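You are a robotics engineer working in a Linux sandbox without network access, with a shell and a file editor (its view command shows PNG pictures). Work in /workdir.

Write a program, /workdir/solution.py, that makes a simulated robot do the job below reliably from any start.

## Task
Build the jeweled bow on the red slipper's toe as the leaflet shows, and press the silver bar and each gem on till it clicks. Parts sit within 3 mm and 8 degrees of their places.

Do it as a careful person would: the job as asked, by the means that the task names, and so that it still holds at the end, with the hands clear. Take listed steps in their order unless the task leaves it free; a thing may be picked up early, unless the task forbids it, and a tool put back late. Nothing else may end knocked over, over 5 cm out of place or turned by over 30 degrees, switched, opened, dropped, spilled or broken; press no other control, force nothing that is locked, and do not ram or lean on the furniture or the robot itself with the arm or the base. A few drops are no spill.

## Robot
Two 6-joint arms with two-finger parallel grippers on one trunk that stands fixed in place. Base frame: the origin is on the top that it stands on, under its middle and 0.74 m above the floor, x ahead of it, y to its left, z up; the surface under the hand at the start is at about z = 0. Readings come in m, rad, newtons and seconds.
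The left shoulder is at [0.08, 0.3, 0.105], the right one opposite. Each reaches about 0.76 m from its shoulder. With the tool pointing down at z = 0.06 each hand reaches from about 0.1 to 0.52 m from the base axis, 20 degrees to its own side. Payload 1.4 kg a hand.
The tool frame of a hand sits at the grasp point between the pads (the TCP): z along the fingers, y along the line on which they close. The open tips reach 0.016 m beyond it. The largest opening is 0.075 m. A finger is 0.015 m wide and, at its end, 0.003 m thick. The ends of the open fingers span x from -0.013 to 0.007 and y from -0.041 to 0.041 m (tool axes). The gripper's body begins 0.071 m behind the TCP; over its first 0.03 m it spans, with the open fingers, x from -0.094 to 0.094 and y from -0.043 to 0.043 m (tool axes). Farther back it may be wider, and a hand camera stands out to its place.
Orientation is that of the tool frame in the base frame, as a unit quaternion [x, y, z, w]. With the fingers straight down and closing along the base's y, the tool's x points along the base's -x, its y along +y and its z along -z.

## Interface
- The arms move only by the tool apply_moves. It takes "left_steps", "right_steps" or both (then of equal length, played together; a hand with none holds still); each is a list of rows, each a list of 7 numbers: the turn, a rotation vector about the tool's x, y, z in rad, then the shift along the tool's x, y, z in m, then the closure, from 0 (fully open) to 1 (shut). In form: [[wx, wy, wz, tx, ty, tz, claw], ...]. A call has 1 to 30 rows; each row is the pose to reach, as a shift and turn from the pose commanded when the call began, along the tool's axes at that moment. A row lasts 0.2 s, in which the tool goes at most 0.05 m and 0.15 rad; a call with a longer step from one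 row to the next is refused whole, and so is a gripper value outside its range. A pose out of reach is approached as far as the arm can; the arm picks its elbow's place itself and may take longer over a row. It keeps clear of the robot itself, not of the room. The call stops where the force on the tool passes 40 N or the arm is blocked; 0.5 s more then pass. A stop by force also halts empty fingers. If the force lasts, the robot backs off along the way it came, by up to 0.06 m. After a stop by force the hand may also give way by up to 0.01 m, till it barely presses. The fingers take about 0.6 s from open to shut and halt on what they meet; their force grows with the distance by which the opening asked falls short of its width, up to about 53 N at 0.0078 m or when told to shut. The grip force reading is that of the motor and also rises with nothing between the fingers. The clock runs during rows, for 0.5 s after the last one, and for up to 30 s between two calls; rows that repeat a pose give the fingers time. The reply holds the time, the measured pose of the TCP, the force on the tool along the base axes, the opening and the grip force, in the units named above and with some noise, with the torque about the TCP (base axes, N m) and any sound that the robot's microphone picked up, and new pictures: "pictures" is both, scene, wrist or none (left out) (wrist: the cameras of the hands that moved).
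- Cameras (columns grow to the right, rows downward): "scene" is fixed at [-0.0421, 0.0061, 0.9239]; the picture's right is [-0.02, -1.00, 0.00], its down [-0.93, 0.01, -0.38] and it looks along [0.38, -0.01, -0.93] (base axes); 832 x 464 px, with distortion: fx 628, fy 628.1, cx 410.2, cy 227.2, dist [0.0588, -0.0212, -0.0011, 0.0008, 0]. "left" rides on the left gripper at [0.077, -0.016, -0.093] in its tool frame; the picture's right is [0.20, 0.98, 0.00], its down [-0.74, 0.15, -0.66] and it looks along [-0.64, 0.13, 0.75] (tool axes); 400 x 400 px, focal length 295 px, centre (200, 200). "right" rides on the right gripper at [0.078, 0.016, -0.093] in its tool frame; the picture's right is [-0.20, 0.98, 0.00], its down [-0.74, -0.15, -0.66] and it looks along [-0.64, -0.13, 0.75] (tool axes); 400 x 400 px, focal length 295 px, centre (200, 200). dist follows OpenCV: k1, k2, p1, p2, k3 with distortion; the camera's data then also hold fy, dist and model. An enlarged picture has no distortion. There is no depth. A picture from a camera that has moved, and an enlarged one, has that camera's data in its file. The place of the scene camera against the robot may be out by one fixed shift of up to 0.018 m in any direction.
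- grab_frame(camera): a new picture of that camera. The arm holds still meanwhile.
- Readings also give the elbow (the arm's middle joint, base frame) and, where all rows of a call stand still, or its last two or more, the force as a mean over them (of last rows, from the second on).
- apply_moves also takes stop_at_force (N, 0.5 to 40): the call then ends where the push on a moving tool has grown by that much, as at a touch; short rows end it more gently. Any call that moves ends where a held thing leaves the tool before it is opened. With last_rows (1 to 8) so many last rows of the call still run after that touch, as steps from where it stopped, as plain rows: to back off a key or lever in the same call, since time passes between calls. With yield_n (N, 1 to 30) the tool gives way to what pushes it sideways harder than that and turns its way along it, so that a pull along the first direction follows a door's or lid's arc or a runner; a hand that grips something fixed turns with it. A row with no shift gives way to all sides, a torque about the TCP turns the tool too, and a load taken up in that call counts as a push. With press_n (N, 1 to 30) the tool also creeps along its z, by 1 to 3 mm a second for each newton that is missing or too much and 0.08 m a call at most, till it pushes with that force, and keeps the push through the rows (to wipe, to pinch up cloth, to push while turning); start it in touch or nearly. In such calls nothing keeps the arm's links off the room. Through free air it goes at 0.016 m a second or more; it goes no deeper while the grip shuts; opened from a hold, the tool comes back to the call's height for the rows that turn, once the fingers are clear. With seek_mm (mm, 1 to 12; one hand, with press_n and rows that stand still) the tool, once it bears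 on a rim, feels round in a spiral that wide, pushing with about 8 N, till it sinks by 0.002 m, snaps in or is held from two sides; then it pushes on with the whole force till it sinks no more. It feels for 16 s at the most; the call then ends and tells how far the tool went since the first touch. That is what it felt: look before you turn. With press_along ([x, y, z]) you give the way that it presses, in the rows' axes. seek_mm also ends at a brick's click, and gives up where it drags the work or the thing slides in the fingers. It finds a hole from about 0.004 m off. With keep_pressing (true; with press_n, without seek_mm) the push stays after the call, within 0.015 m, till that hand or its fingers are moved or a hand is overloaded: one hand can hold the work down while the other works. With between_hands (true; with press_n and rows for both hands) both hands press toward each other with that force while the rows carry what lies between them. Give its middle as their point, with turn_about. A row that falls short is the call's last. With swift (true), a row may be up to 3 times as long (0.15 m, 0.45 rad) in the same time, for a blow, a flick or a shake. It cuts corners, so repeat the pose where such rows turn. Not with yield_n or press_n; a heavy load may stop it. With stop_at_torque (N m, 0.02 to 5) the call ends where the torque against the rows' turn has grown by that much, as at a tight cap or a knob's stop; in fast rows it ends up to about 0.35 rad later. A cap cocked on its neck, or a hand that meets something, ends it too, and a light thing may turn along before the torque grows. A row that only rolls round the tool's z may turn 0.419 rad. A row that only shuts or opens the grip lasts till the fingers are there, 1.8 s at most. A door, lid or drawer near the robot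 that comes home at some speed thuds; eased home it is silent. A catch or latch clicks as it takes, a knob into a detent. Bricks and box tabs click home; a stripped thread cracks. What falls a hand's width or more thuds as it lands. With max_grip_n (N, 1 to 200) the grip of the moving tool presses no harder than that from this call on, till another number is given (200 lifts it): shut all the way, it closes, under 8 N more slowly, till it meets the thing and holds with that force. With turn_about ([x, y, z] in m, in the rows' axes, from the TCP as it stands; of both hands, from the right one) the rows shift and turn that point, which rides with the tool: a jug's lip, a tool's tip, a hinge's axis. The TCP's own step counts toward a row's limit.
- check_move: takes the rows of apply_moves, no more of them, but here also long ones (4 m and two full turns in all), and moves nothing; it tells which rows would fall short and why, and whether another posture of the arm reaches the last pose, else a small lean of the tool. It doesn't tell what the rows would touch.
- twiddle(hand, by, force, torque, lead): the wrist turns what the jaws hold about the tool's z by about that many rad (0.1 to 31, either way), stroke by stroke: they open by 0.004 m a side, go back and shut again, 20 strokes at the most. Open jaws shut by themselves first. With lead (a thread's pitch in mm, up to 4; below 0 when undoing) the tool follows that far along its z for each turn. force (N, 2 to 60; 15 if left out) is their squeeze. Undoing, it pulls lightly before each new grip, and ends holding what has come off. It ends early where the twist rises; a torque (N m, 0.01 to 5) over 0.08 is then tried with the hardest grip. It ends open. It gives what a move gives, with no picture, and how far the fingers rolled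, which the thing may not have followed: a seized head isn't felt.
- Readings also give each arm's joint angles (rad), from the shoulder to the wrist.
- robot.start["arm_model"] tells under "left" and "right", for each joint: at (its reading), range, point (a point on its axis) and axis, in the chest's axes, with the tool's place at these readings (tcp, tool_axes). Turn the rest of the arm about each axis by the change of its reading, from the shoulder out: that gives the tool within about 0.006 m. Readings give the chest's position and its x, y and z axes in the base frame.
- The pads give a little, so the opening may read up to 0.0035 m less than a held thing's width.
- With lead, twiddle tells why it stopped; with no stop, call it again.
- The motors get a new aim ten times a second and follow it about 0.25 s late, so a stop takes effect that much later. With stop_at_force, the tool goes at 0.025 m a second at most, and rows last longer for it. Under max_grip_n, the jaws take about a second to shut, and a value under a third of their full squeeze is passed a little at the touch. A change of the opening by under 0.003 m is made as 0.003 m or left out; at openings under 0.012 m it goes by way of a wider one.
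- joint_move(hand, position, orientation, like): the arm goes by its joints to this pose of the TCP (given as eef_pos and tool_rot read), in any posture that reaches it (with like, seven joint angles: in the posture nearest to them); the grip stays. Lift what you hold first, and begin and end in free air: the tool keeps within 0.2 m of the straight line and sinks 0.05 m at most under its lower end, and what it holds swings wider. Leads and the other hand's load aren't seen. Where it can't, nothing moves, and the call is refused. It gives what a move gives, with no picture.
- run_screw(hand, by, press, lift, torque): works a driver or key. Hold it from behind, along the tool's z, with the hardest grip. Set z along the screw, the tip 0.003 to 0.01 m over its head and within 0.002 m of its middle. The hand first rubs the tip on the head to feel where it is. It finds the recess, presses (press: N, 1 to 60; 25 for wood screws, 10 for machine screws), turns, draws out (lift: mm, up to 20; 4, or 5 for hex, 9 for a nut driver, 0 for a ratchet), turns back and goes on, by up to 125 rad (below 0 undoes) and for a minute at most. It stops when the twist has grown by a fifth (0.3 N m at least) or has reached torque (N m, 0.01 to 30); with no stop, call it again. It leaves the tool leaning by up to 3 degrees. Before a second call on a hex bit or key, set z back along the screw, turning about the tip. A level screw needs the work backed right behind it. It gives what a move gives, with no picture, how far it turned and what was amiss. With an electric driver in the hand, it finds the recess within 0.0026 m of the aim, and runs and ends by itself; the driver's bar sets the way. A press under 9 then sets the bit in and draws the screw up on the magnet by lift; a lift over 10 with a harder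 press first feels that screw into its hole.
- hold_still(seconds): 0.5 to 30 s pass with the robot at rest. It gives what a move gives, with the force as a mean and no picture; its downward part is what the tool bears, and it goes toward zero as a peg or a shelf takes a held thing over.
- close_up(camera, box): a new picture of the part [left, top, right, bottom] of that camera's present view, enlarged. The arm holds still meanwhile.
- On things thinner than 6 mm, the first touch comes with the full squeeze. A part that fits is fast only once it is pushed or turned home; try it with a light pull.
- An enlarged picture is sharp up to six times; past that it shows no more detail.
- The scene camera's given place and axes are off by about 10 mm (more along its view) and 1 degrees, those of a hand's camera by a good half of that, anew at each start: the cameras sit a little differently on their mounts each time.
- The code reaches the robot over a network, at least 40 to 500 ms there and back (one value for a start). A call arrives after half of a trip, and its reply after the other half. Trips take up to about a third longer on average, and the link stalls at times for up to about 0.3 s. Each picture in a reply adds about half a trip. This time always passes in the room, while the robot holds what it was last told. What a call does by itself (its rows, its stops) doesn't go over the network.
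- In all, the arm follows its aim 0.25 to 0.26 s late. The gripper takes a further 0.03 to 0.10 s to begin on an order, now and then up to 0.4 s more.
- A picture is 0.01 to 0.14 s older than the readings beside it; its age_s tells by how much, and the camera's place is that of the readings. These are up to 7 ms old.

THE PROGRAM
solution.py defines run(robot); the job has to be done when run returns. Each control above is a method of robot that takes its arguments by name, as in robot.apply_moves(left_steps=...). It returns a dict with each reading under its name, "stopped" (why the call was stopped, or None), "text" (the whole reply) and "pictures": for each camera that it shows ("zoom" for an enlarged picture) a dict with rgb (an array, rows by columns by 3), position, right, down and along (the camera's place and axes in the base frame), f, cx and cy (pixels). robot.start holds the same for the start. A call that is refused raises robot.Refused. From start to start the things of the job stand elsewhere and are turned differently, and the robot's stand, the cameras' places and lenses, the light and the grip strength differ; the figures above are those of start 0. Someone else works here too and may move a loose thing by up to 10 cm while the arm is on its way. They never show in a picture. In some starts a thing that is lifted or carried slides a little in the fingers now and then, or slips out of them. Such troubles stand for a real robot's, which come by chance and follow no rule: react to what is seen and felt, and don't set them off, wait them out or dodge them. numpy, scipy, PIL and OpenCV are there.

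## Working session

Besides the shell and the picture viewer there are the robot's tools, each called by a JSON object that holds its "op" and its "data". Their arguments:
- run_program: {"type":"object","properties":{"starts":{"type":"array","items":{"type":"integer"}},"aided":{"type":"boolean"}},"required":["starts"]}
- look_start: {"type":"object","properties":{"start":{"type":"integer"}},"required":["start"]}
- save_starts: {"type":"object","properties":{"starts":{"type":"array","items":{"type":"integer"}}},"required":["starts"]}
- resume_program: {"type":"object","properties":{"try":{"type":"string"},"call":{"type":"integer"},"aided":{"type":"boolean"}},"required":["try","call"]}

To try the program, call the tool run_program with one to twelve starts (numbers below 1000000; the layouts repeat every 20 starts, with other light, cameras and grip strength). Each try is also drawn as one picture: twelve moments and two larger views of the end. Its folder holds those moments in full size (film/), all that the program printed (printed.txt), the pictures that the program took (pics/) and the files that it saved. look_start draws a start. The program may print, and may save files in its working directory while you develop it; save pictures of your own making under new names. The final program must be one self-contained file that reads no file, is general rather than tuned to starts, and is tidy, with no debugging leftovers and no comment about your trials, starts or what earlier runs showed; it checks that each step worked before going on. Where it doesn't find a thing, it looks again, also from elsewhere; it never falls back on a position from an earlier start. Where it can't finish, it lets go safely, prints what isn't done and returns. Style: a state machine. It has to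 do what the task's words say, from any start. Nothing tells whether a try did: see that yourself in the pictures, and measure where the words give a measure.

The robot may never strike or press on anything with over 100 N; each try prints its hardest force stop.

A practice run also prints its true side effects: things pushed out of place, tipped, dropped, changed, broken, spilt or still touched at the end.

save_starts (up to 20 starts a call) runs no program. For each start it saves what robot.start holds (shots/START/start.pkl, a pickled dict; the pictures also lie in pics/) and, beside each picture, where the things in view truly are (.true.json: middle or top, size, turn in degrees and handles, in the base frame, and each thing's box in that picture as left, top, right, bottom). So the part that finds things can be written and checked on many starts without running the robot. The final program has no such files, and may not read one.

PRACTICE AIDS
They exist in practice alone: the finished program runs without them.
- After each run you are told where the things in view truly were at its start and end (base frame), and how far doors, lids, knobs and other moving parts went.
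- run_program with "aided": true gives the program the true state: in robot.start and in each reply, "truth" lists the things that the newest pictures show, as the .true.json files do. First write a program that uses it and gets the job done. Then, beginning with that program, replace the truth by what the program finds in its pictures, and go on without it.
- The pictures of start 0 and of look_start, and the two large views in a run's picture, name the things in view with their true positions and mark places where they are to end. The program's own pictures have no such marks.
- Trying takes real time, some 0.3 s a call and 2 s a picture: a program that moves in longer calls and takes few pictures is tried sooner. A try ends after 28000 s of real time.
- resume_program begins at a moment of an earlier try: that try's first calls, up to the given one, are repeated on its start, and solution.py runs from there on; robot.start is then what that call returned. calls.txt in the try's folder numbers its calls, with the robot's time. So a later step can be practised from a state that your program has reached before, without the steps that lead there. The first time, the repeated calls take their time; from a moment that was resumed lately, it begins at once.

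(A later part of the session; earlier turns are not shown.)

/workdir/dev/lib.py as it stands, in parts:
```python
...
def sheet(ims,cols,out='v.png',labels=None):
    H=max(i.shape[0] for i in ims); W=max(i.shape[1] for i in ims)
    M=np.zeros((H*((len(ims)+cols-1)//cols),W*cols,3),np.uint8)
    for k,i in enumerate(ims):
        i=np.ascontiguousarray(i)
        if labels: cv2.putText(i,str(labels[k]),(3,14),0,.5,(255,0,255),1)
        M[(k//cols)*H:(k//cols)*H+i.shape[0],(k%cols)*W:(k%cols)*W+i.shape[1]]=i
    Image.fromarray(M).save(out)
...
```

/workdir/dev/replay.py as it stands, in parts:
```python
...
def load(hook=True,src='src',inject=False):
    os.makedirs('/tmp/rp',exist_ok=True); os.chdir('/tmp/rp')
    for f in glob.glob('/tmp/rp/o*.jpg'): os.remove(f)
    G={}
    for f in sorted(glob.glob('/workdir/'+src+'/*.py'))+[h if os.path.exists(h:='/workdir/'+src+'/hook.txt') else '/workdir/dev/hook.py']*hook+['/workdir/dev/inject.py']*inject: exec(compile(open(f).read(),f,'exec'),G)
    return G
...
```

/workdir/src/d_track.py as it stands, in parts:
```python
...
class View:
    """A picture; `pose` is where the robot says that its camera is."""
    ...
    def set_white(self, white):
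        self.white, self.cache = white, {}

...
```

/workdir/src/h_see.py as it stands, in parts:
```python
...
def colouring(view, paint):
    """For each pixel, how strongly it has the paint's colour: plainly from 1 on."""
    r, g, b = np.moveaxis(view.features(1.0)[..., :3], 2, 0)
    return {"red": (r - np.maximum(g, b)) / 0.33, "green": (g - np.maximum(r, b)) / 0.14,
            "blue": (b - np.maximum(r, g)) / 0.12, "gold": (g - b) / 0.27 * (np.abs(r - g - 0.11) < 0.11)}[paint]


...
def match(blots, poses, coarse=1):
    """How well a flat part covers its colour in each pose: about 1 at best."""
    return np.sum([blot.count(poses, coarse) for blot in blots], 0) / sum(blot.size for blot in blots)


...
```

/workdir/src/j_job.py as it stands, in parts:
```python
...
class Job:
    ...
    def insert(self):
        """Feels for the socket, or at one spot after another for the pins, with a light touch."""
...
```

View /workdir/v.png

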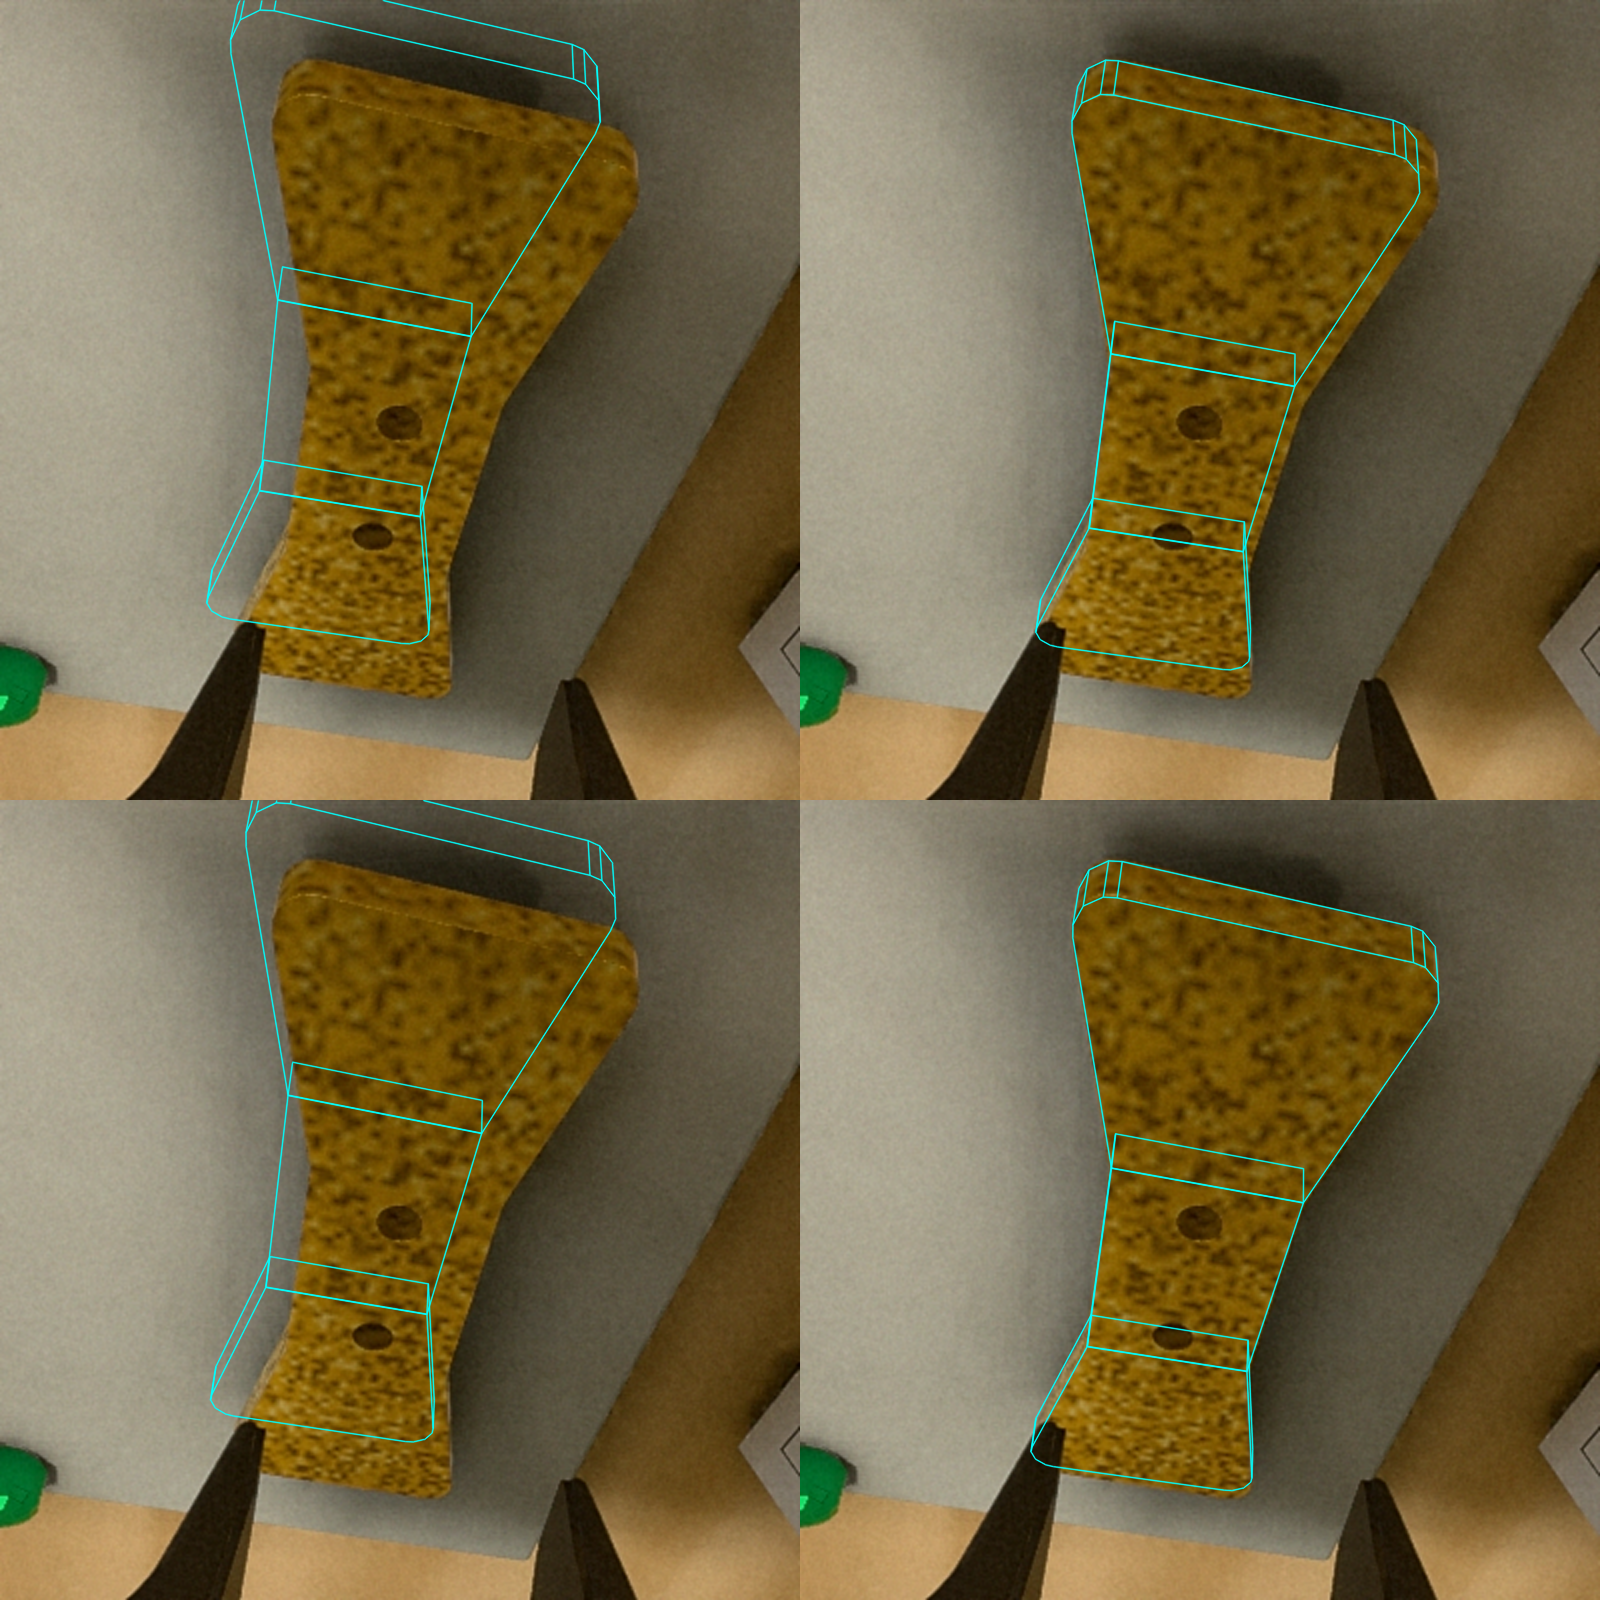

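```bash
cd /workdir && cat src/g_arm.py
```

```text
# ---------------------------------------------------------------- one arm

def edge_points(shape, spacing):
    """Points along a shape's edges."""
    points = [np.linspace(a, b, int(np.linalg.norm(b - a) / spacing) + 2) for a, b in shape.ends]
    points = np.vstack(points)
    return points[np.unique(np.round(points / (0.7 * spacing)), axis=0, return_index=True)[1]]


def finger_points():
    """Points that fill the outline of the finger on the side of +y."""
    points = []
    for z in (16, 14, 12, 10, 8, 6, 1, -5, -12, -22, -34, -45, -53):
        a, b, inner, outer = (np.interp(-z, -FINGER_CUTS[:, 0], c) for c in FINGER_CUTS.T[1:])
        points.append(grid(np.linspace(a, b, 4 if z > 8 else 6), [inner, outer], [z]))
    return np.vstack(points) * MM


FINGER_POINTS = finger_points()
FINGER_MARGIN = np.interp(FINGER_POINTS[:, 2], [-0.02, 0.004], [0.003, 0])
PALM_POINTS = grid(np.linspace(-92, 8, 6), np.linspace(-40, 40, 4), [-60, -95]) * MM
OPENING = 0.075
TIP = 0.016
HOVER = 0.03

# What makes the true tool differ from the readings: the stand (6), the joints' zeros (6), their
# sag under the hand's weight (6) and their play (6), the tool's seat (6), and a rest (6) that
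# holds only near one posture.
ERROR_MEAN = np.r_[np.zeros(12), 0, 0.02, 0.02, 0.2, 0.05, 0, np.array([2.7, 0.6, 0.2, 0.5, 1, 1.1]) * MM,
                   np.zeros(12)]
ERROR_SIZE = np.r_[0.015, 0.015, 0.025, 0.015, 0.015, 0.006, [0.025] * 6, 1e-6, 0.04, 0.04, 0.1, 0.1, 0.05,
                   np.array([1.2, 0.6, 0.6, 0.8, 1, 1]) * MM, [0.006] * 3, [0.0015] * 3,
                   [0.002] * 3, [0.0005] * 3]
DEAD_BAND = np.array([6, 12, 14, 12, 8, 10]) * MM
SHIVER = np.array([15, 21, 21, 24, 24, 21]) * MM
STIFFNESS = np.array([80, 80, 80, 10, 10, 10])
TOUCH = 3.5


class Arm:
    """Moves one hand by true poses in the board's frame; it learns its own errors from its camera."""

    def __init__(self, robot, side, world):
        self.robot, self.side, self.world = robot, side, world
        self.chain = Chain(robot.start, side)
        self.unlearn()
        self.slack = np.zeros(6)
        self.read(robot.start)
        self.aim, self.opening = self.reading, OPENING
        self.posture = self.q
        self.mount = inv(self.reading) @ View(robot.start["pictures"][side]).pose
        self.white = np.ones(3)
        self.held = self.grip = self.other = self.sound = None
        self.ready = False
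        inward = unit((self.foot() - self.pose()[:3, 3]) * [1, 1, 0])
        self.rest = self.raised(shifted(self.pose(), 0.09 * inward), 0.19)[0]

    # ----- readings and the true pose

    def read(self, reply):
        get = lambda key: reply[f"{self.side}_{key}"]
        self.reading = frame(Rotation.from_quat(get("tool_rot")).as_matrix(), get("eef_pos"))
        self.q = self.chain.inverse(self.reading)
        self.width = get("width")

    def clicked(self):
        """Whether the last sound was that of a part going home."""
        return self.sound in ("snap", "click")

    def stand(self):
        about = frame(None, self.chain.base)
        return self.world.base @ about @ step(self.errors[:6]) @ inv(about)

    def foot(self):
        return carry(self.stand(), self.chain.base)

    def sag(self, q):
        return -self.chain.jacobian(q, carry(self.chain.forward(q), [-0.04, 0, -0.13]))[5]

    def bend(self, q):
        e = self.errors
        return e[6:12] + e[12:18] * self.sag(q) - e[18:24] * self.slack

    def seat(self):
        return step(self.errors[24:30] + self.errors[30:])

    def pose(self, q=None):
        q = self.q if q is None else q
        return self.stand() @ self.chain.forward(q + self.bend(q)) @ self.seat()

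    def camera(self):
        return self.pose() @ self.mount

    def joints(self, T):
        """The readings at which the tool truly is at T; for a stack of poses, roughly."""
        true = self.chain.inverse(inv(self.stand()) @ T @ inv(self.seat()))
        q = true - self.bend(self.q)
        return true - self.bend(q) if q.ndim == 1 and np.isfinite(q).all() else q

    def room(self, q, spare=0.3):
        """How far the nearest joint is from its stop, with some to spare at the elbow; negative out of reach."""
        room = np.minimum(q - self.chain.range[:, 0], self.chain.range[:, 1] - q)
        room[..., 2] -= spare
        return np.nan_to_num(room.min(-1), nan=-1.0)

    def sensitivity(self):
        """How the errors move the camera, in its own axes."""
        flange = self.chain.forward(self.q) @ self.mount
        J = np.kron(np.eye(2), flange[:3, :3].T) @ self.chain.jacobian(self.q, flange[:3, 3])
        tool = adjoint(inv(self.mount))
        stand = adjoint(inv(flange) @ frame(None, self.chain.base))
        return np.hstack([stand, J, J * self.sag(self.q), -J * self.slack, tool, tool])

    def unlearn(self):
        self.errors, self.doubt = ERROR_MEAN.copy(), np.diag(ERROR_SIZE ** 2)
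        self.doubt[[3, 4], [3, 4]] += self.world.doubt ** 2

    def forget(self):
        """Lets the part of the errors fade that holds only near the last posture."""
        keep = np.r_[np.ones(30), np.full(6, np.exp(-np.abs(self.q - self.posture).sum() / 0.8 - 0.05))]
        self.errors *= keep
        self.doubt = self.doubt * np.outer(keep, keep) + np.diag((1 - keep ** 2) * ERROR_SIZE ** 2)
        self.posture = self.q

    def learn(self, camera, information):
        """Takes in a measured pose of the camera."""
        H = self.sensitivity()
        floor = np.diag(np.r_[[0.001] * 3, [0.0002] * 3] ** 2)
        S = H @ self.doubt @ H.T + floor
        gain = self.doubt @ H.T @ np.linalg.solve(np.eye(6) + information @ S, information)
        before = self.errors
        for _ in range(2):
            self.errors = before + gain @ (unstep(inv(self.camera()) @ camera) + H @ (self.errors - before))
        self.doubt = self.doubt - gain @ H @ self.doubt
        self.doubt = (self.doubt + self.doubt.T) / 2

    # ----- the arm's own bulk

    def balls(self, q, T, opening, without=()):
        """Balls that fill the hand at T, what it holds, the wrist and the forearm."""
        finger = FINGER_POINTS + [0, opening / 2, 0]
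        lens = carry(self.mount, [0, 0, -0.012])
        groups = [(finger, FINGER_MARGIN), (finger * [1, -1, 1], FINGER_MARGIN), (PALM_POINTS, 0.006), ([lens], 0.022),
                  (np.linspace(lens, [-0.02, 0, -0.125], 5), 0.01), ([[-0.044, 0, -0.13]], 0.04)]
        if self.held and self.held not in without:
            groups.append((carry(self.grip, edge_points(self.held.shape, 0.006)), 0))
        groups = [(carry(T, X), r) for X, r in groups]
        axis, point = self.chain.axes(q)
        wrist = carry(self.chain.forward(q), self.chain.wrist)
        links = np.vstack([wrist + 0.06 * axis[4], np.linspace(point[3], point[2], 6)])
        groups.append((carry(T @ inv(self.chain.forward(q)), links), 0.042))
        return np.vstack([X for X, _ in groups]), np.concatenate([np.broadcast_to(r, len(X)) for X, r in groups])

    def trunk(self, q):
        """Balls that fill the foot and the upper arm."""
        point = self.chain.axes(q)[1]
        return carry(self.stand(), np.vstack([np.linspace(self.chain.base * [1, 1, 0], point[1], 4),
                                              np.linspace(point[1], point[2], 8)]))

    def clearance(self, path, opening=None, without=()):
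        """How near the arm comes to anything in each of these postures, with the other one at rest."""
        opening = self.width if opening is None else opening
        sets = [self.balls(q, self.pose(q), opening, without) for q in path]
        X, radius = np.array([s[0] for s in sets]), sets[0][1]
        gaps = self.world.clearance(X, radius, without)
        other = self.other.balls(self.other.rest, self.other.pose(self.other.rest), OPENING)[0]
        post = carry(self.world.base, np.linspace([0, 0, 0], [-0.06, 0, 0.4], 8))
        fixed = np.vstack([other[::7], other[-15:], self.other.trunk(self.other.rest), post])
        for k, q in enumerate(path):
            own = np.linalg.norm(X[k, :-6, None] - self.trunk(q), axis=2).min(1) - radius[:-6] - 0.043
            near = np.linalg.norm(X[k, :, None] - fixed, axis=2).min(1) - radius - 0.06
            gaps[k] = min(gaps[k], own.min(), near.min())
        return gaps

    # ----- moving

    def play(self, path, opening=None, **options):
        """Sends postures as rows. Returns the last reply."""
        self.opening = self.opening if opening is None else opening
        claw = float(np.clip(1 - self.opening / OPENING, 0, 1))
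        for first in range(0, len(path), 30):
            some, before = path[first:first + 30], self.q
            poses = [self.chain.forward(q) for q in some]
            rows = [[*map(float, unstep(inv(self.aim) @ T)), claw] for T in poses]
            wanted = {k: v for k, v in options.items() if k != "pictures" or first + 30 >= len(path)}
            reply = self.robot.apply_moves(**{f"{self.side}_steps": rows}, **wanted)
            self.read(reply)
            self.sound = [self.sound, *re.findall("snap|click|pop", str(reply.get("heard")))][-1]
            self.aim = self.reading if reply["stopped"] else poses[-1]
            for q, band in [(q, DEAD_BAND) for q in some if not reply["stopped"]] + [(self.q, 0)]:
                moved = np.clip(before, q - band, q + band) - before
                self.slack = np.clip(self.slack + moved * (np.abs(moved) > 0.0015) / 0.002, -1, 1)
                before = before + moved
            if reply["stopped"]:
                break
        return reply

    def sweep(self, corners, pace=1.0):
        """Rows through these postures, easing in and out at each."""
        path = []
        for a, b in zip(corners, corners[1:]):
            poses = [self.chain.forward(q) for q in np.linspace(a, b, 4)]
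            length, turn = np.sum([apart(A, B) for A, B in zip(poses, poses[1:])], 0)
            rows = int(max(length / 0.028, turn / 0.085, np.abs(b - a).max() / 0.085) / pace) + 2
            path += [a + (b - a) * (1 - np.cos(np.pi * k / rows)) / 2 for k in range(1, rows + 1)]
        return path

    def aimed(self):
        return self.chain.inverse(self.aim)

    def raised(self, T, height):
        """A posture above T, leaning outward as far as the wrist needs."""
        T = lifted(T, max(height - T[2, 3], 0))
        across = np.cross(unit((T[:3, 3] - self.foot()) * [1, 1, 0]), UP)
        q = self.joints(np.array([frame(rot(across * a) @ T[:3, :3], T[:3, 3]) for a in np.arange(0, 1, 0.08)]))
        good = np.flatnonzero(self.room(q) > 0.03)
        return [q[good[0]]] if len(good) else []

    def route(self, goal, opening):
        """Postures on a way to the goal that keeps clear of everything; at worst the hand goes to
        its place of rest and rolls there."""
        start, ends = self.q, (self.pose(), self.pose(goal))
        need = min(0.014, 0.8 * self.clearance([start, goal], opening).min() - 0.0006)
        ways = [[]]
        outward = [(T[:3, 3] - self.foot()) * [1, 1, 0] for T in ends]
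        handy = [shifted(T, max(0.75 * np.linalg.norm(d), 0.23) * unit(d) - d) for T, d in zip(ends, outward)]
        for height in (0.09, 0.125, 0.16, 0.2):
            up, over = (self.raised(T, height) for T in ends)
            back, near = (self.raised(T, height) for T in handy)
            ways += [up, over, up + over, back + over, up + near, back + near, up + back + near + over]
        home = [np.r_[self.rest[:5], q[5]] for q in (start, goal)]
        ways += [self.raised(ends[0], height) + home + self.raised(ends[1], height) for height in (0.125, 0.2)]
        best = None
        for way in ways:
            corners = [start] + way + [goal]
            gap = 1.0
            for a, b in zip(corners, corners[1:]):
                steps = int(max(apart(self.chain.forward(a), self.chain.forward(b))[0] / 0.02,
                                np.abs(b - a).max() / 0.15)) + 3
                gap = min(gap, self.clearance(np.linspace(a, b, steps), opening).min())
                if best and gap < best[0]:
                    break
            if best is None or gap > best[0]:
                best = gap, corners
            if gap >= need:
                break
        if best[0] < min(need, 0.003):
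            raise Trouble(f"the {self.side} arm has no free way")
        return best[1]

    def reach(self, T):
        q = self.joints(T)
        if self.room(q, 0.1) < 0:
            raise Trouble(f"the {self.side} arm cannot reach there")
        return q

    def allowed(self, T):
        """Whether the robot lets the hand go straight to T without meeting its own body."""
        row = [*map(float, unstep(inv(self.aim) @ self.chain.forward(self.reach(T)))), 0.5]
        return "body" not in self.robot.check_move(**{f"{self.side}_steps": [row]})["text"]

    def go(self, path, opening=None, **options):
        reply = self.play(list(path), opening, **options)
        if reply["stopped"]:
            raise Trouble(f"the {self.side} arm was stopped: {reply['stopped']}")
        return reply

    def travel(self, T, opening=None, **options):
        goal = self.reach(T)
        corners = self.route(goal, max(self.width, opening or 0))
        return self.go(self.sweep([self.aimed()] + corners[1:]) + [goal], opening, **options)

    def park(self):
        if np.abs(self.q - self.rest).max() > 0.15:
            self.travel(self.pose(self.rest))

    def straight(self, T, pace, hold):
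        """Postures on the straight line to T, at about `pace` metres a row."""
        A, B = self.aim, self.chain.forward(self.reach(T))
        length, turn = apart(A, B)
        rows = int(max(length / pace, turn / 0.04)) + 1
        shares = (1 - np.cos(np.pi * np.minimum(np.arange(1, rows + hold + 1) / rows, 1))) / 2
        path = self.chain.inverse(np.array([between(A, B, s) for s in shares]))
        if not np.isfinite(path).all():
            raise Trouble(f"the {self.side} arm cannot reach there")
        return self.within(path)

    def within(self, path):
        return np.clip(path, self.chain.range[:, 0] + 0.004, self.chain.range[:, 1] - 0.004)

    def line(self, T, pace=0.008, opening=None, **options):
        return self.go(self.straight(T, pace, 1), opening, **options)

    def withdraw(self):
        """Backs away from what is near: straight up, unless another way is freer."""
        T, best = self.pose(), (-np.inf, None)
        for way in unit([UP, -T[:3, 2]] + [(*c, h) for h in (1.5, 0.5) for c in COMPASS[::4]]):
            path = self.joints(np.array([shifted(T, way * HOVER * s) for s in (0.15, 0.35, 0.65, 1)]))
            if self.room(path, 0.15).min() > 0:
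                merit = np.minimum(self.clearance(path), 0.002).mean() + 0.002 * way[2]
                best = max(best, (merit, shifted(T, way * HOVER)), key=lambda item: item[0])
        if best[1] is not None:
            self.line(best[1], 0.005)

    def get_clear(self):
        if self.clearance([self.q])[0] < 0.008:
            self.withdraw()

    def shivering(self, path, fade=9):
        """Adds a shiver that dies away, which frees the joints from their friction and centres
        their play. It is signed so as to move the fingertips least."""
        shivers = grid(*[(1, -1)] * 6) * SHIVER
        J = self.chain.jacobian(self.q, carry(self.reading, [0, 0, TIP]))[3:]
        shiver = shivers[np.linalg.norm(shivers @ J.T, axis=1).argmin()]
        left = np.arange(len(path))[::-1]
        return self.within(path + np.outer((-1.0) ** left * np.minimum(left / fade, 1), shiver))

    def settle(self, T, pace=0.005, touching=False, **options):
        """Goes straight to T and comes to rest there exactly."""
        self.slack = np.zeros(6)
        reply = self.go(self.shivering(self.straight(T, pace, 9)), **options)
        self.slack = np.zeros(6)
        if not touching:
            miss = apart(self.aim, self.reading)[0] ** 2
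            self.aim = between(self.aim, self.reading, miss / (miss + 0.0012 ** 2))
        return reply

    def set_fingers(self, opening):
        return self.go([self.aimed()] * 2, opening)

    def bearing(self, q, X, force):
        """The posture to aim at so that the tool's point X, resting at q, pushes with that force."""
        J = self.chain.jacobian(q, carry(self.chain.forward(q), X))[3:]
        return q + J.T @ (force @ self.stand()[:3, :3]) / STIFFNESS

    def feel(self, T, X):
        """Rubs once in a small circle about the pose T while the tool's point X bears down lightly."""
        circle = [(0.0007 * np.cos(a), 0.0007 * np.sin(a), 0) for a in np.linspace(0, 2 * np.pi, 9)]
        path = [self.bearing(self.reach(shifted(T, d)), X, -TOUCH * min(k / 3, 1) * UP)
                for k, d in enumerate(circle, 1)]
        self.go(self.shivering(path + path[-1:] * 2, 3))
        self.slack = np.zeros(6)

    def press(self, X, way, pushes):
        """Pushes with the tool's point X, harder step by step, till there is a click; then eases off."""
        touch = self.q
        for force in pushes:
            if self.clicked():
                break
            a, b = self.aimed(), self.bearing(self.q, X, force * way)
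            if self.play(list(self.shivering([a + (b - a) * min(k / 4, 1) for k in range(1, 8)])))["stopped"]:
                break
        eased = self.joints(lifted(self.pose(touch), -0.002)) if self.clicked() else touch
        self.go(self.sweep([self.aimed(), eased], 0.7))

    # ----- seeing

    def view_of(self, picture):
        view = View(picture)
        view.set_white(self.white)
        return view

    def hand(self):
        """The hand and what it holds, in the camera's frame."""
        parts = hand_parts(self.width) + ([(self.held.shape, self.grip)] if self.held else [])
        return [(shape, inv(self.mount) @ T) for shape, T in parts]

    def around(self, without=()):
        """All that the camera should see, in its frame."""
        T = inv(self.camera())
        return [(shape, T @ P) for shape, P in self.world.scene(without)] + self.hand()

    def close_up(self, view, X, margin=1.25):
        """An enlarged picture of these points of the camera's frame."""
        uv = np.clip(view.project(X), 0, view.size)
        side = int(np.clip(margin * np.ptp(uv, axis=0).max(), 67, view.size.min()))
        corner = np.clip((uv.min(0) + uv.max(0) - side) / 2, 0, view.size - side).astype(int)
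        box = [int(v) for v in (*corner, *(corner + side))]
        return self.view_of(self.robot.close_up(camera=self.side, box=box)["pictures"]["zoom"])

    def find_fingers(self):
        """Measures where the camera truly sits, from the fingers at two openings."""
        prior = spread(0.6, 6)
        for k, opening in enumerate((OPENING, 0.025)):
            picture = self.play([self.aimed()] * 4, opening, pictures="wrist")["pictures"][self.side]
            view = View(picture)
            if k == 0:
                self.mount = inv(self.reading) @ view.pose
            fit = measure(view, inv(self.mount), prior, hand_parts(self.width))
            if fit.share < 0.5:
                raise Trouble(f"the {self.side} camera does not show its fingers")
            self.mount = inv(fit.T)
            prior = np.linalg.cholesky(np.linalg.inv(np.linalg.inv(prior @ prior.T) + fit.information / 2))

    def look(self, reply=None, without=()):
        """Takes a picture and corrects the arm's errors by the board's and slipper's outlines."""
        reply = reply or self.robot.grab_frame(camera=self.side)
        view = self.view_of(reply["pictures"][self.side])
        self.forget()
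        camera, H = self.camera(), self.sensitivity()
        prior = adjoint(camera) @ np.linalg.cholesky(H @ self.doubt @ H.T)
        fit = follow_board(view, inv(camera), 1.3 * prior, self.world.scene(without), self.hand())
        view.located = fit.share > (0.6 if self.ready else 0.7) and fit.points >= 30
        if view.located:
            back, self.white = adjoint(inv(fit.T)), view.white
            self.learn(inv(fit.T), back.T @ fit.information @ back)
        return view
```

```bash
cd /workdir && python3 - <<'EOF'
import pickle,numpy as np
L=pickle.load(open('runs/040_start701/log.pkl','rb'))
for e in L[45:49]:
    r=e['reply']; print(e['n'],e['call'],{k:(len(v) if k.endswith('steps') else v) for k,v in e['args'].items()},r.get('t'),r.get('left_eef_pos'),r.get('left_joint angles'),r.get('stopped'))
    for c,p in e.get('pictures',{}).items(): print('   ',c,p['position'],p.get('age_s'),p['along'])
    print('   ',r['text'][:600].replace('\n',' | '))
print(np.round(L[46]['args']['left_steps'][-6:],4))
EOF
```

```text
46 close_up {'camera': 'left', 'box': [76, 9, 303, 236]} None None None None
    zoom [0.2932 0.2414 0.2228] 0.052 [ 0.0813 -0.5879 -0.8048]
    1.76 times; it has an f, cx and cy of its own
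47 apply_moves {'left_steps': 15, 'pictures': 'wrist'} 117.2 [0.4445, -0.0149, 0.0771] [0.675, 1.0, 0.0, 0.511, 1.461, 1.335, -0.887] None
    left [0.4303 0.0867 0.1453] 0.022 [ 0.1149 -0.8323 -0.5423]
    t: 117.2 | left_eef_pos: [0.4445, -0.0149, 0.0771] | left_tool_rot: [0.704, 0.696, -0.108, 0.096] | left_wrist_force: [4.2, -1.9, 2.9] | left_wrist_torque: [0.1, 0.01, -0.05] | left_width: 0.0339 | left_grip_force: 0.2 | left_joint angles: [0.675, 1.0, 0.0, 0.511, 1.461, 1.335, -0.887] | left_elbow: [0.249, 0.149, 0.248] | right_eef_pos: [0.3081, -0.2978, 0.1914] | right_tool_rot: [0.001, 0.998, 0.004, 0.063] | right_wrist_force: [1.2, 0.4, 0.2] | right_wrist_torque: [-0.01, 0.02, -0.01] | right_width: 0.0749 | right_grip_force: 0.1 | right_joint angles: [0.003, -0.007, 0.0, 1.553, 1.47, 1.564, 0.007] | right_elbow: [0.078, 
48 close_up {'camera': 'left', 'box': [88, 0, 293, 205]} None None None None
    zoom [0.4297 0.0874 0.1435] 0.045 [ 0.1109 -0.8293 -0.5477]
    1.95 times; it has an f, cx and cy of its own
49 apply_moves {'left_steps': 21} 124.2 [0.3112, 0.2941, 0.1923] [0.01, -0.023, 0.0, 1.562, 1.445, 1.553, 0.002] None
    t: 124.2 | left_eef_pos: [0.3112, 0.2941, 0.1923] | left_tool_rot: [0.006, 0.997, -0.009, 0.078] | left_wrist_force: [2.4, -0.2, 1.3] | left_wrist_torque: [-0.04, -0.03, -0.02] | left_width: 0.0339 | left_grip_force: 0.0 | left_joint angles: [0.01, -0.023, 0.0, 1.562, 1.445, 1.553, 0.002] | left_elbow: [0.0739, 0.2999, 0.3691] | right_eef_pos: [0.308, -0.2978, 0.1914] | right_tool_rot: [0.001, 0.998, 0.004, 0.063] | right_wrist_force: [0.9, 0.0, 0.1] | right_wrist_torque: [0.01, -0.03, -0.06] | right_width: 0.0749 | right_grip_force: 0.1 | right_joint angles: [0.003, -0.009, 0.0, 1.553, 1.47, 1.564, 0.007] | right_elbow: [0.
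[[-0.0155 -0.2901  0.0012 -0.157   0.1216  0.0207  0.5467]
 [-0.0156 -0.3183  0.0037 -0.1707  0.1299  0.0269  0.5467]
 [-0.0155 -0.3394  0.0058 -0.1806  0.1357  0.032   0.5467]
 [-0.0153 -0.3526  0.0073 -0.1866  0.139   0.0354  0.5467]
 [-0.0153 -0.357   0.0078 -0.1886  0.1401  0.0365  0.5467]
 [-0.0153 -0.357   0.0078 -0.1886  0.1401  0.0365  0.5467]]
```

```bash
cd /workdir && cat > dev/t43.py <<'EOF'
import pickle,numpy as np,glob,sys
out=[]
for d in sorted(sum((glob.glob('/workdir/runs/%s_*/log.pkl'%r) for r in sys.argv[1:]),[])):
    L=pickle.load(open(d,'rb'))
    for a,b in zip(L,L[1:]):
        if b['call']=='close_up' and a['call']=='apply_moves' and 'pictures' in a:
            s=b['args']['camera']
            if s not in a['pictures']: continue
            p,z=a['pictures'][s],b['pictures']['zoom']
            P=lambda p:np.array(p['position'])+0.13*np.array(p['along'])
            rows=np.array(a['args'][s+'_steps'])
            out.append((np.linalg.norm(P(p)-P(z))*1e3,d.split('/')[-2],a['n'],len(rows),a['reply'][s+'_joint angles'][3],p['age_s'],np.abs(rows[-1]-rows[-2]).max()<1e-9))
out.sort(reverse=True)
for t in (True,False):
    v=np.array([o[0] for o in out if o[-1]==t]); print(t,len(v),np.percentile(v,[50,75,90,95,99]))
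for o in out[:25]: print('%.2f'%o[0],*o[1:])
EOF
python3 dev/t43.py 038 039 040
```

```text
Traceback (most recent call last):
  File "/workdir/dev/t43.py", line 12, in <module>
    out.append((np.linalg.norm(P(p)-P(z))*1e3,d.split('/')[-2],a['n'],len(rows),a['reply'][s+'_joint angles'][3],p['age_s'],np.abs(rows[-1]-rows[-2]).max()<1e-9))
                                                                                                                                            ~~~~^^^^
IndexError: index -2 is out of bounds for axis 0 with size 1
```

```bash
cd /workdir && sed -i 's/rows\[-1\]-rows\[-2\]/rows[-1]-rows[-2:][0]/' dev/t43.py && python3 dev/t43.py 038 039 040
```

```text
True 802 [0.03184337 0.113      0.15378263 0.22682757 0.44935445]
False 443 [0.013      0.04293608 0.14142136 0.22594639 0.53909352]
2.95 040_start701 47 15 0.511 0.022 True
1.08 040_start715 280 14 1.993 0.047 True
0.78 038_start600 46 10 1.108 0.043 False
0.69 039_start613 163 15 1.574 0.109 True
0.67 039_start617 157 15 1.89 0.033 True
0.63 038_start503 93 23 2.068 0.127 True
0.58 040_start700 186 11 1.421 0.037 False
0.58 038_start507 19 13 1.745 0.043 False
0.57 038_start518 27 10 1.819 0.02 False
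0.56 039_start618 72 13 1.927 0.042 False
0.55 038_start600 188 12 1.196 0.018 True
0.51 040_start710 153 10 1.948 0.037 False
0.51 040_start700 67 11 1.159 0.028 False
0.50 039_start601 173 4 1.332 0.05 True
0.47 039_start605 139 13 1.991 0.035 True
0.45 038_start603 28 21 1.593 0.031 True
0.44 040_start700 142 13 1.33 0.026 False
0.42 040_start702 188 13 1.655 0.084 True
0.41 038_start604 146 13 2.105 0.023 True
0.39 040_start713 27 10 1.669 0.034 False
0.38 039_start615 280 11 1.927 0.027 True
0.38 040_start706 112 4 1.901 0.096 True
0.37 040_start713 248 14 1.93 0.051 True
0.36 039_start606 143 17 1.049 0.02 True
0.35 039_start615 292 14 1.864 0.03 True
```

```bash
cd /workdir && cat > dev/t44.py <<'EOF'
import glob,re,sys,numpy as np
out=[]
for f in sorted(sum((glob.glob('/workdir/runs/%s_*/trace.txt'%r) for r in sys.argv[1:]),[])):
    for l in open(f):
        m=re.match(r'\s+travel #(\d+) (\w) to \[(.*?)\] off \[(.*?)\]',l)
        if m:
            o=np.array(m[4].split(),float); out.append((np.linalg.norm(o[:3]),np.linalg.norm(o[3:]),f.split('/')[-2],m[1],m[3]))
out.sort(reverse=True); print(len(out),np.percentile([o[0] for o in out],[50,90,99]))
for o in out[:14]: print('%.1f %.1f'%o[:2],*o[2:])
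EOF
python3 dev/t44.py 037 038 039 040
```

```text
1861 [3.96570296 6.34246797 8.56199652]
17.2 1.5 039_start616 85 188.66   8.91  75.2 
15.3 1.7 040_start701 47   75.   -184.53   67.37
11.3 1.0 037_start501 58   75.   -184.53   67.37
11.0 1.1 037_start501 109  98.39 -73.92  80.57
10.0 1.2 039_start602 109  -58.59 -276.09   67.07
9.9 1.6 038_start600 96  -0.26 -68.92  62.95
9.5 1.3 040_start702 171 -132.14 -225.29   81.72
9.4 1.3 040_start701 355  -68.15 -130.78   78.2 
9.1 1.5 038_start604 95  128.89 -161.02   47.08
9.1 0.9 040_start710 170  -32.13 -328.94   51.33
9.0 1.2 038_start510 85   33.33 -114.28   82.36
8.8 1.4 037_start501 214  -65.11 -140.64   84.2 
8.8 0.8 038_start503 159   40.04 -290.77   73.95
8.7 0.8 040_start605 118   17.45 -237.5    87.48
```

```bash
cd /workdir && sed -n 110,195p src/c_shapes.py; cat dev/t40.py; cat dev/ed.py
```

```text
    return Shape([(p, "blue") for p in pieces], glossy=True)


def bar_shape():
    """Its sides mirror what lies under it, so they are drawn in under its upper rim."""
    rim = prism(rounded([(10, 45.7), (-10, 45.7), (-10, -45.7), (10, -45.7)], [4] * 4), 4.3, 5.3)
    pieces = [rim + block(-5, 5, -39, 39, 0, 0), block(-9.6, 9.6, -9.6, 9.6, 5.3, 8)]
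    for y, r in ((19.4, 8.6), (37.2, 8.1)):
        pieces += [ring(0, s * y, r, 5.3) + ring(0, s * y, r, 8) for s in (1, -1)]
    return Shape([(p, "silver") for p in pieces])


def round_gem_shape(r, paint):
    levels = [(r - 1.3, 0), (r, 1.3), (r, 8.5), (0.82 * r, 10.9), (0.5 * r, 12.5)]
    return Shape([(sum((ring(0, 0, a, z, 12) for a, z in levels), []), paint)], glossy=True)


def square_gem_shape():
    levels = [(6.7, 0), (8, 1.3), (8, 8.5), (6.6, 10.9), (4, 12.5)]
    return Shape([(sum((block(-a, a, -a, a, z, z) for a, z in levels), []), "red")], glossy=True)


def holder_pieces():
    """The blocks around the slipper and the rails on which the flat parts lie."""
    blocks = [block(-61.8, -32.2, 44.8, 54.4, 12, 27.9), block(45.5, 84.8, 33.7, 43.4, 12, 27.9)]
    rails = [block(x0, x1, y - 3, y + 3, 12, 20) for x0, x1, y in (
        (-85, -33, 103), (-85, -33, 147), (53, 77, 160), (53, 77, 220), (63, 87, -160), (63, 87, -220))]
    rails += [block(x - 3, x + 3, y0, y1, 12, 20) for x, y0, y1 in ((-20, 213, 227), (-80, 213, 227), (-37, 113, 137))]
    return [(b, "wood") for b in blocks + [mirrored(b) for b in blocks]] + [(r, "wood", False) for r in rails]


def board_shape():
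    return Shape([(block(-119.75, 119.75, -279.75, 279.75, 11.2, 11.6), "board"),
                  (block(-119.75, 119.75, -279.75, 279.75, 0, 11.2), "wood", False),
                  (block(-104.7, 4.7, -254.7, -95.3, 14.7, 14.9), "pad"),
                  (block(-104.5, 4.5, -254.5, -95.5, 11.6, 14.7), "board", False)] + holder_pieces())


def slipper_shape():
    """In the frame of the plate's top, midway between the pins."""
    def vamp(x, half, top):
        return [(x, s * half * a, z) for s in (1, -1)
                for a, z in ((1, -50), (1, (top - 50) / 2), (0.8, top - 0.2 * (top + 50)), (0.35, top))]

    toe = vamp(-51, 6, -35) + vamp(-43, 19, -26) + vamp(-26, 30, -16) + vamp(-6, 38, -8) + vamp(20, 41, -4)
    cuts = [block(x, x, inner, outer, -50, top) for x, inner, outer, top in (
        (20, 15, 40, -7), (35, 29.5, 38, -8), (80, 25.5, 33, -6), (125, 20, 28, 8), (160, 8, 20, 14), (176, 0, 7, 15))]
    walls = [a + b for a, b in zip(cuts, cuts[1:])]
    pins = [ring(0, y, 2.5, 0) + ring(0, y, 2.5, 20.5) + ring(0, y, 1.2, 22) for y in (11, -11)]
    return Shape([(toe, "red", False), (block(-10.8, 10.8, -18, 18, -14, -0.3), "silver")]
                 + [(p, "silver") for p in pins] + [(w, "other", False) for w in walls + [mirrored(w) for w in walls]])


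def leaflet_shape():
    """In the frame of the middle of its lower edge; it leans back along x."""
    side = [(0, 2), (3, 0), (186.5, 262.5), (183.5, 264.5)]
    return Shape([([(x, y, z) for x, z in side for y in (-210, 210)], "paper")])


def finger_shape(side):
    """In the tool's axes, with its pad at y = 0 and its back toward `side`."""
    cuts = [block(a, b, side * inner, side * outer, z, z) for z, a, b, inner, outer in FINGER_CUTS]
    pieces = [(a + b, "finger") for a, b in zip(cuts, cuts[1:])]
    return Shape(pieces[:3] + [piece + (False,) for piece in pieces[3:]])


def hand_parts(width):
    return [(FINGERS[0], flat(0, width / 2)), (FINGERS[1], flat(0, -width / 2)), (PALM, np.eye(4))]


# Sections through a finger in mm: z, its ends along x, and its pad and back along y.
FINGER_CUTS = np.array([(16, -5.6, 5.4, 0, 2.8), (2.3, -17.7, 5.5, 0, 5.2), (-11.2, -29.4, 5.5, 0.76, 7.6),
                        (-45, -59.7, 7.2, 2.8, 20), (-53, -94, 9, 2.8, 25), (-64, -94, 9, 2.8, 25)])
FINGERS = finger_shape(1), finger_shape(-1)
PALM = Shape([(block(-96, 12, -45, 45, -101, -54), "finger", False)])
POST = Shape([(ring(0, 0, 58, 0) + ring(0, 0, 58, 110), "other", False),
              (ring(0, 0, 45, 90) + ring(-180, 0, 45, 580), "other", False)])
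HOLDERS = Shape(holder_pieces())
LEAFLET = leaflet_shape()
TABLE = Shape([(block(-300, 900, -900, 1200, -30, 0), "wood", False)])
BOARD = board_shape()
SLIPPER = slipper_shape()
INSOLE = Shape([(prism([(20, -38), (20, 38), (125, 25), (170, 9), (170, -9), (125, -25)], -50, -45), "other", False)])

# random gem placements through the planner
__name__='x'
exec(open('/workdir/dev/t8.py').read())
seed=int(sys.argv[1]); N=int(sys.argv[2]); rng=np.random.default_rng(seed)
pool=[]
for s in range(20):
    for t in truth(s):
        if 'gem' in t['name']:
            pool.append((np.array(t['centre'])[:2]-BOARDS[s], RED_GEM if 'square' in t['name'] else GREEN_GEM if max(t['size'])>.0135 else BLUE_GEM))
np.set_printoptions(precision=2)
st=load_start(0)
for n in range(N):
    b=(rng.choice([.26,.31,.36]),rng.choice([.01,.06,.11,.16,.21,.26,.31]))
    w=World(); w.base=inv(flat(*b)); w.leaflet=flat(rng.uniform(.241,.261),rng.uniform(-.09,.09),0,rng.uniform(-4,4)*DEG)@flat(-.0965,0)
    L,R=Arm(R0(st),'left',w),Arm(R0(st),'right',w); L.other,R.other=R,L
    for a in (L,R): a.q=a.rest; a.ready=True
    w.things=w.things[:4]
    p,kind=pool[rng.integers(len(pool))]
    k={RED_GEM:4,GREEN_GEM:5,BLUE_GEM:7}[kind]+(rng.integers(2) if kind is not RED_GEM else 0)
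    for j in range(k):
        if j>=4: w.things.append(Thing(STEPS[j][0]))
        w.things[j].T=w.seat(j); w.things[j].seated=True
    while True:
        X=np.r_[p+rng.normal(0,.025,2),0]; tilt=rng.choice([0,90,180],p=[.6,.25,.15])
        g=Thing(kind,frame(rot(UP*rng.uniform(0,7))@rot([0,tilt*DEG,0])@rot(UP*(0 if kind is RED_GEM else 15*DEG))))
        g.T=shifted(g.T,X-g.middle()); P=carry(g.T,g.shape.points); f=w.floor(P)
        g.T=shifted(g.T,UP*(f.max()-P[:,2].min()))
        P=carry(g.T,g.shape.points)
        d=min(sh.distance(carry(inv(T),P)).min() for sh,T in w.stack()+[(HOLDERS,np.eye(4)),(LEAFLET,w.leaflet)])
        lf=carry(inv(w.leaflet),g.middle())
        feet=min(np.linalg.norm((g.middle()-F)[:2]) for F in (L.foot(),R.foot(),w.base[:3,3]))
        if np.ptp(f)<.001 and d>.004 and not(lf[0]>0 and abs(lf[1])<.22) and feet>.09: break
    g.level=True; w.things.append(g); th=g
    out='%d b(%.2f %.2f) %-9s (%4.0f %4.0f t%3.0f) gap %.0f'%(n,*b,kind.name,*th.middle()[:2]*1e3,tilt,d*1e3)
    v=[vantage(a,th.middle(),.17,None,th) for a in (L,R)]; out+=' v'+''.join('-' if x is None else 'LR'[i] for i,x in enumerate(v))
    if v==[None,None]: out+=' !! novantage'
    for m in range(7):
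        t=time.time()
        try: p=plan_move(w,[L,R],th,w.seat(k))
        except Trouble as e: out+=' !! %s'%e; break
        T=th.T@p.grasp.T
        out+=' | %s c%.0f l%.0f %.0fs'%(p.arm.side[0],p.cost,np.arccos(-T[2,2])/DEG,time.time()-t)
        if p.rest is None: break
        th.T=p.rest; tl=tilt_of(th.T)/DEG; out+=' ->(%.0f %.0f t%.0f)'%(*th.middle()[:2]*1e3,tl)
        new=0 if tl<36 else 90 if tl<140 else 180
        if tl>.1:
            ax=unit(np.cross(UP,th.T[:3,2])); mm=th.middle(); th.T=frame(rot(ax*(new-tl)*DEG)@th.T[:3,:3]); th.T=shifted(th.T,mm-th.middle())
        th.T=shifted(th.T,UP*(w.floor(th.middle())[0]-carry(th.T,th.shape.points)[:,2].min()))
    else: out+=' !! loop'
    print(out,flush=True)
def sub(p,a,b,cnt=1):
    p=__import__('os').path.join('/workdir',p); s=open(p).read(); assert a in s,(p,a); open(p,'w').write(s.replace(a,b,cnt))
def cut(p,a,b,new):
    p=__import__('os').path.join('/workdir',p); s=open(p).read(); i=s.index(a); j=s.index(b,i) if b else len(s); open(p,'w').write(s[:i]+new+s[j:])
```

```bash
cd /workdir && grep -n "plan \|!!\|^RECOVER\|^LOWER\|^BRING" runs/040_start701/trace.txt | cut -c1-170 | sed -n 4,32p; grep -n -B12 '!!' runs/040_start701/trace.txt | cut -c1-150 | head -40
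```

```text
44:   plan left cost 2.0 tool x [-0. -1.  0.] z [ 0.  0. -1.] open 36 seat x [-0.  1.  0.] 0.3s
53:BRING step 1 #35 t 85
62:LOWER step 1 #41 t 104
71:   plan left cost 5.9 tool x [-0.    0.94 -0.34] z [ 0.   -0.34 -0.94] open 34 seat x [-0.    0.94 -0.34] 0.1s
80:   plan right cost 6.0 tool x [-0.    0.98  0.18] z [-0.04  0.18 -0.98] open 34 rest [-170. -115.    1.] tilt 0 0.6s
114:   plan left cost 3.2 tool x [-0.86  0.5  -0.08] z [ 0.17  0.14 -0.97] open 34 rest [-170. -115.    1.] tilt 0 1.0s
140:   plan left cost 3.0 tool x [-0.86 -0.5  -0.11] z [ 0.1   0.03 -0.99] open 34 rest [-170. -115.    1.] tilt 0 0.9s
166:   plan left cost 3.2 tool x [0.83 0.53 0.14] z [ 0.25 -0.14 -0.96] open 34 rest [-170. -115.    1.] tilt 0 0.7s
193:   plan right cost 3.2 tool x [-0.85 -0.51 -0.12] z [ 0.22 -0.12 -0.97] open 34 rest [-170. -115.    1.] tilt 0 0.7s
222:   plan right cost 24.6 tool x [-0.21 -0.8  -0.57] z [ 0.21  0.53 -0.82] open 18 rest [-170.19 -117.14   35.03] tilt 46 0.5s
229:   plan right cost 3.9 tool x [-0.96  0.26  0.05] z [ 0.01  0.21 -0.98] open 34 rest [-170. -115.    1.] tilt 0 0.8s
236:   plan right cost 7.8 tool x [ 0.24 -0.92 -0.31] z [ 0.61  0.39 -0.69] open 34 rest [-170. -115.    1.] tilt 0 0.5s
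243:   plan right cost 24.8 tool x [ 0.87 -0.47  0.15] z [ 0.43  0.57 -0.7 ] open 18 rest [-172.19 -115.02   15.25] tilt 47 0.4s
250:   plan right cost 25.3 tool x [-0.97  0.23  0.1 ] z [ 0.09  0.7  -0.71] open 18 rest [-169.57 -117.2    22.43] tilt 48 0.4s
257:  !! Trouble('no hand can take the small bow where it lies')
258:RECOVER step 2 #166 t 412
271:   plan right cost 3.0 tool x [ 0.96 -0.26  0.12] z [ 0.12 -0.01 -0.99] open 34 rest [-170. -115.    1.] tilt 0 1.0s
298:   plan left cost 3.0 tool x [-0.94  0.25 -0.24] z [ 0.23 -0.07 -0.97] open 34 rest [-170. -115.    1.] tilt 0 0.9s
305:   plan right cost 3.7 tool x [-0.92  0.27 -0.29] z [ 0.28 -0.07 -0.96] open 34 rest [-170. -115.    1.] tilt 0 0.9s
331:   plan left cost 2.0 tool x [-0.5   0.87  0.  ] z [-0.  0. -1.] open 34 seat x [-0.  1.  0.] 0.2s
341:BRING step 2 #223 t 552
358:LOWER step 2 #233 t 580
367:   plan left cost 0.2 tool x [-1.  0.  0.] z [ 0.  0. -1.] open 30 seat x [-0.  1.  0.] 0.1s
376:BRING step 3 #245 t 605
399:   plan left cost 1.0 tool x [-0.87  0.45 -0.17] z [ 0.15 -0.08 -0.98] open 26 seat x [-0.    0.98 -0.17] 0.1s
409:BRING step 4 #265 t 649
433:   plan left cost 2.8 tool x [-0.34  0.88 -0.34] z [ 0.12 -0.32 -0.94] open 24 seat x [-0.    0.94 -0.34] 0.5s
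446:BRING step 5 #290 t 706
490:   plan left cost 0.4 tool x [-0.91 -0.43  0.  ] z [-0. -0. -1.] open 24 seat x [-0.  1.  0.] 0.6s
245-   travel #161 r to [-170.95 -176.54   54.51] off [ 0.69  1.18  1.91  0.06 -0.4  -0.4 ] F [-0.2  3.   0.5] w 18.2 
246-   look o072 right 0.75 143 moved [-1.21  0.58  0.09  0.04  0.07  0.21] 
247-   hunt 2 0.97 [-168.93 -119.91    1.91] z [0.24 0.68 0.7 ] 0.8s
248-   thing o073 small bow 0.33 77 moved [ 0.78 -0.77  0.51  2.91  2.47 -3.38] at [-167.95 -120.84    2.49] tilt 44 yaw 28
249-THINK step 2 #162 t 399
250-   plan right cost 25.3 tool x [-0.97  0.23  0.1 ] z [ 0.09  0.7  -0.71] open 18 rest [-169.57 -117.2    22.43] tilt 48 0.4s
251-APPROACH step 2 #162 t 399
252-   travel #164 r to [-161.15 -173.93   51.83] off [ 1.89  2.64  5.01  0.35 -1.12  0.25] F [0.5 0.  2.7] w 18.2 
253-   look o074 right 0.93 195 moved [-0.04  0.48 -0.02  0.09  0.16 -0.11] 
254-   hunt 3 0.98 [-161.31 -106.36   -4.19] z [-0.18  0.12  0.98] 1.1s
255-   thing o075 small bow 0.74 119 moved [-0.2   2.71  4.24  5.8  -0.31  5.92] at [-161.55 -104.01    0.06] tilt 11 yaw -108
256-THINK step 2 #166 t 412
257:  !! Trouble('no hand can take the small bow where it lies')
```

```bash
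cd /workdir && cat dev/dist.py | head -30; cat > dev/t45.py <<'EOF'
import sys; sys.path.insert(0,'/workdir/dev')
from lib import *
M=pickle.load(open('/workdir/runs/040_start701/meas.pkl','rb'))
def mk(v):
    V=View.__new__(View); V.rgb=v['rgb'].astype(np.float32); V.f=v['f']; V.centre=v['centre']; V.size=np.array(V.rgb.shape[1::-1]); V.set_white(v['white']); return V
ims=[]
for k in (17,28,62,64,66,68,72,74):
    V=mk(M[k]['views'][0]); c=colouring(V,'gold')
    col=cv2.applyColorMap(np.uint8(np.clip(c/1.6,0,1)*255),cv2.COLORMAP_JET)[...,::-1]
    ims+=[V.rgb.astype(np.uint8),col]
sheet(ims,4,'/workdir/v.png')
EOF
python3 dev/t45.py
```

```text
# things that jumped while no hand was near, and slides in the fingers
import sys,pickle,glob,re,numpy as np
for d in sum((sorted(glob.glob(p)) for p in sys.argv[1:]),[]):
    L=pickle.load(open(d+'/log.pkl','rb')); st=pickle.load(open(d+'/start.pkl','rb'))
    if 'truth' not in st: continue
    seq=[(0,st)]+[(e['n'],e['reply']) for e in L]
    B=[t for _,r in seq for t in r.get('truth') or [] if 'board' in t['name']][0]['centre']; B=np.array([B[0],B[1],0])
    known=[]; hands=[]; out=[]
    for n,r in seq:
        if 'left_eef_pos' in r: hands.append((n,np.array([r['left_eef_pos'],r['right_eef_pos']])))
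        for t in r.get('truth') or []:
            key=t['name']+'%d'%round(max(t['size'])*1e3); c=np.array(t['centre'])
            if any(k==key and np.linalg.norm(c-p)<.004 for k,p,_ in known): continue
            near=min([np.linalg.norm(h-c,axis=1).min() for m,h in hands[-3:]] or [9])
            if n and near>.05 and c[2]<.06: out.append('#%d %s %s y%.0f t%.0f'%(n,key,((c-B)*1e3).round().astype(int),t['yaw'],t['tilt']))
            known.append((key,c,n))
    print(d,'; '.join(out))
    for l in open(d+'/trace.txt'):
        m=re.match(r'\s+held (o\d+) ([\d.]+) \d+ moved \[(.*?)\]',l)
        if m:
            v=np.array(m[3].split(),float)
            if float(m[2])>.7 and (np.abs(v[:3]).max()>2.5 or np.abs(v[3:5]).max()>5): print('    ',l.strip()[:110])
```

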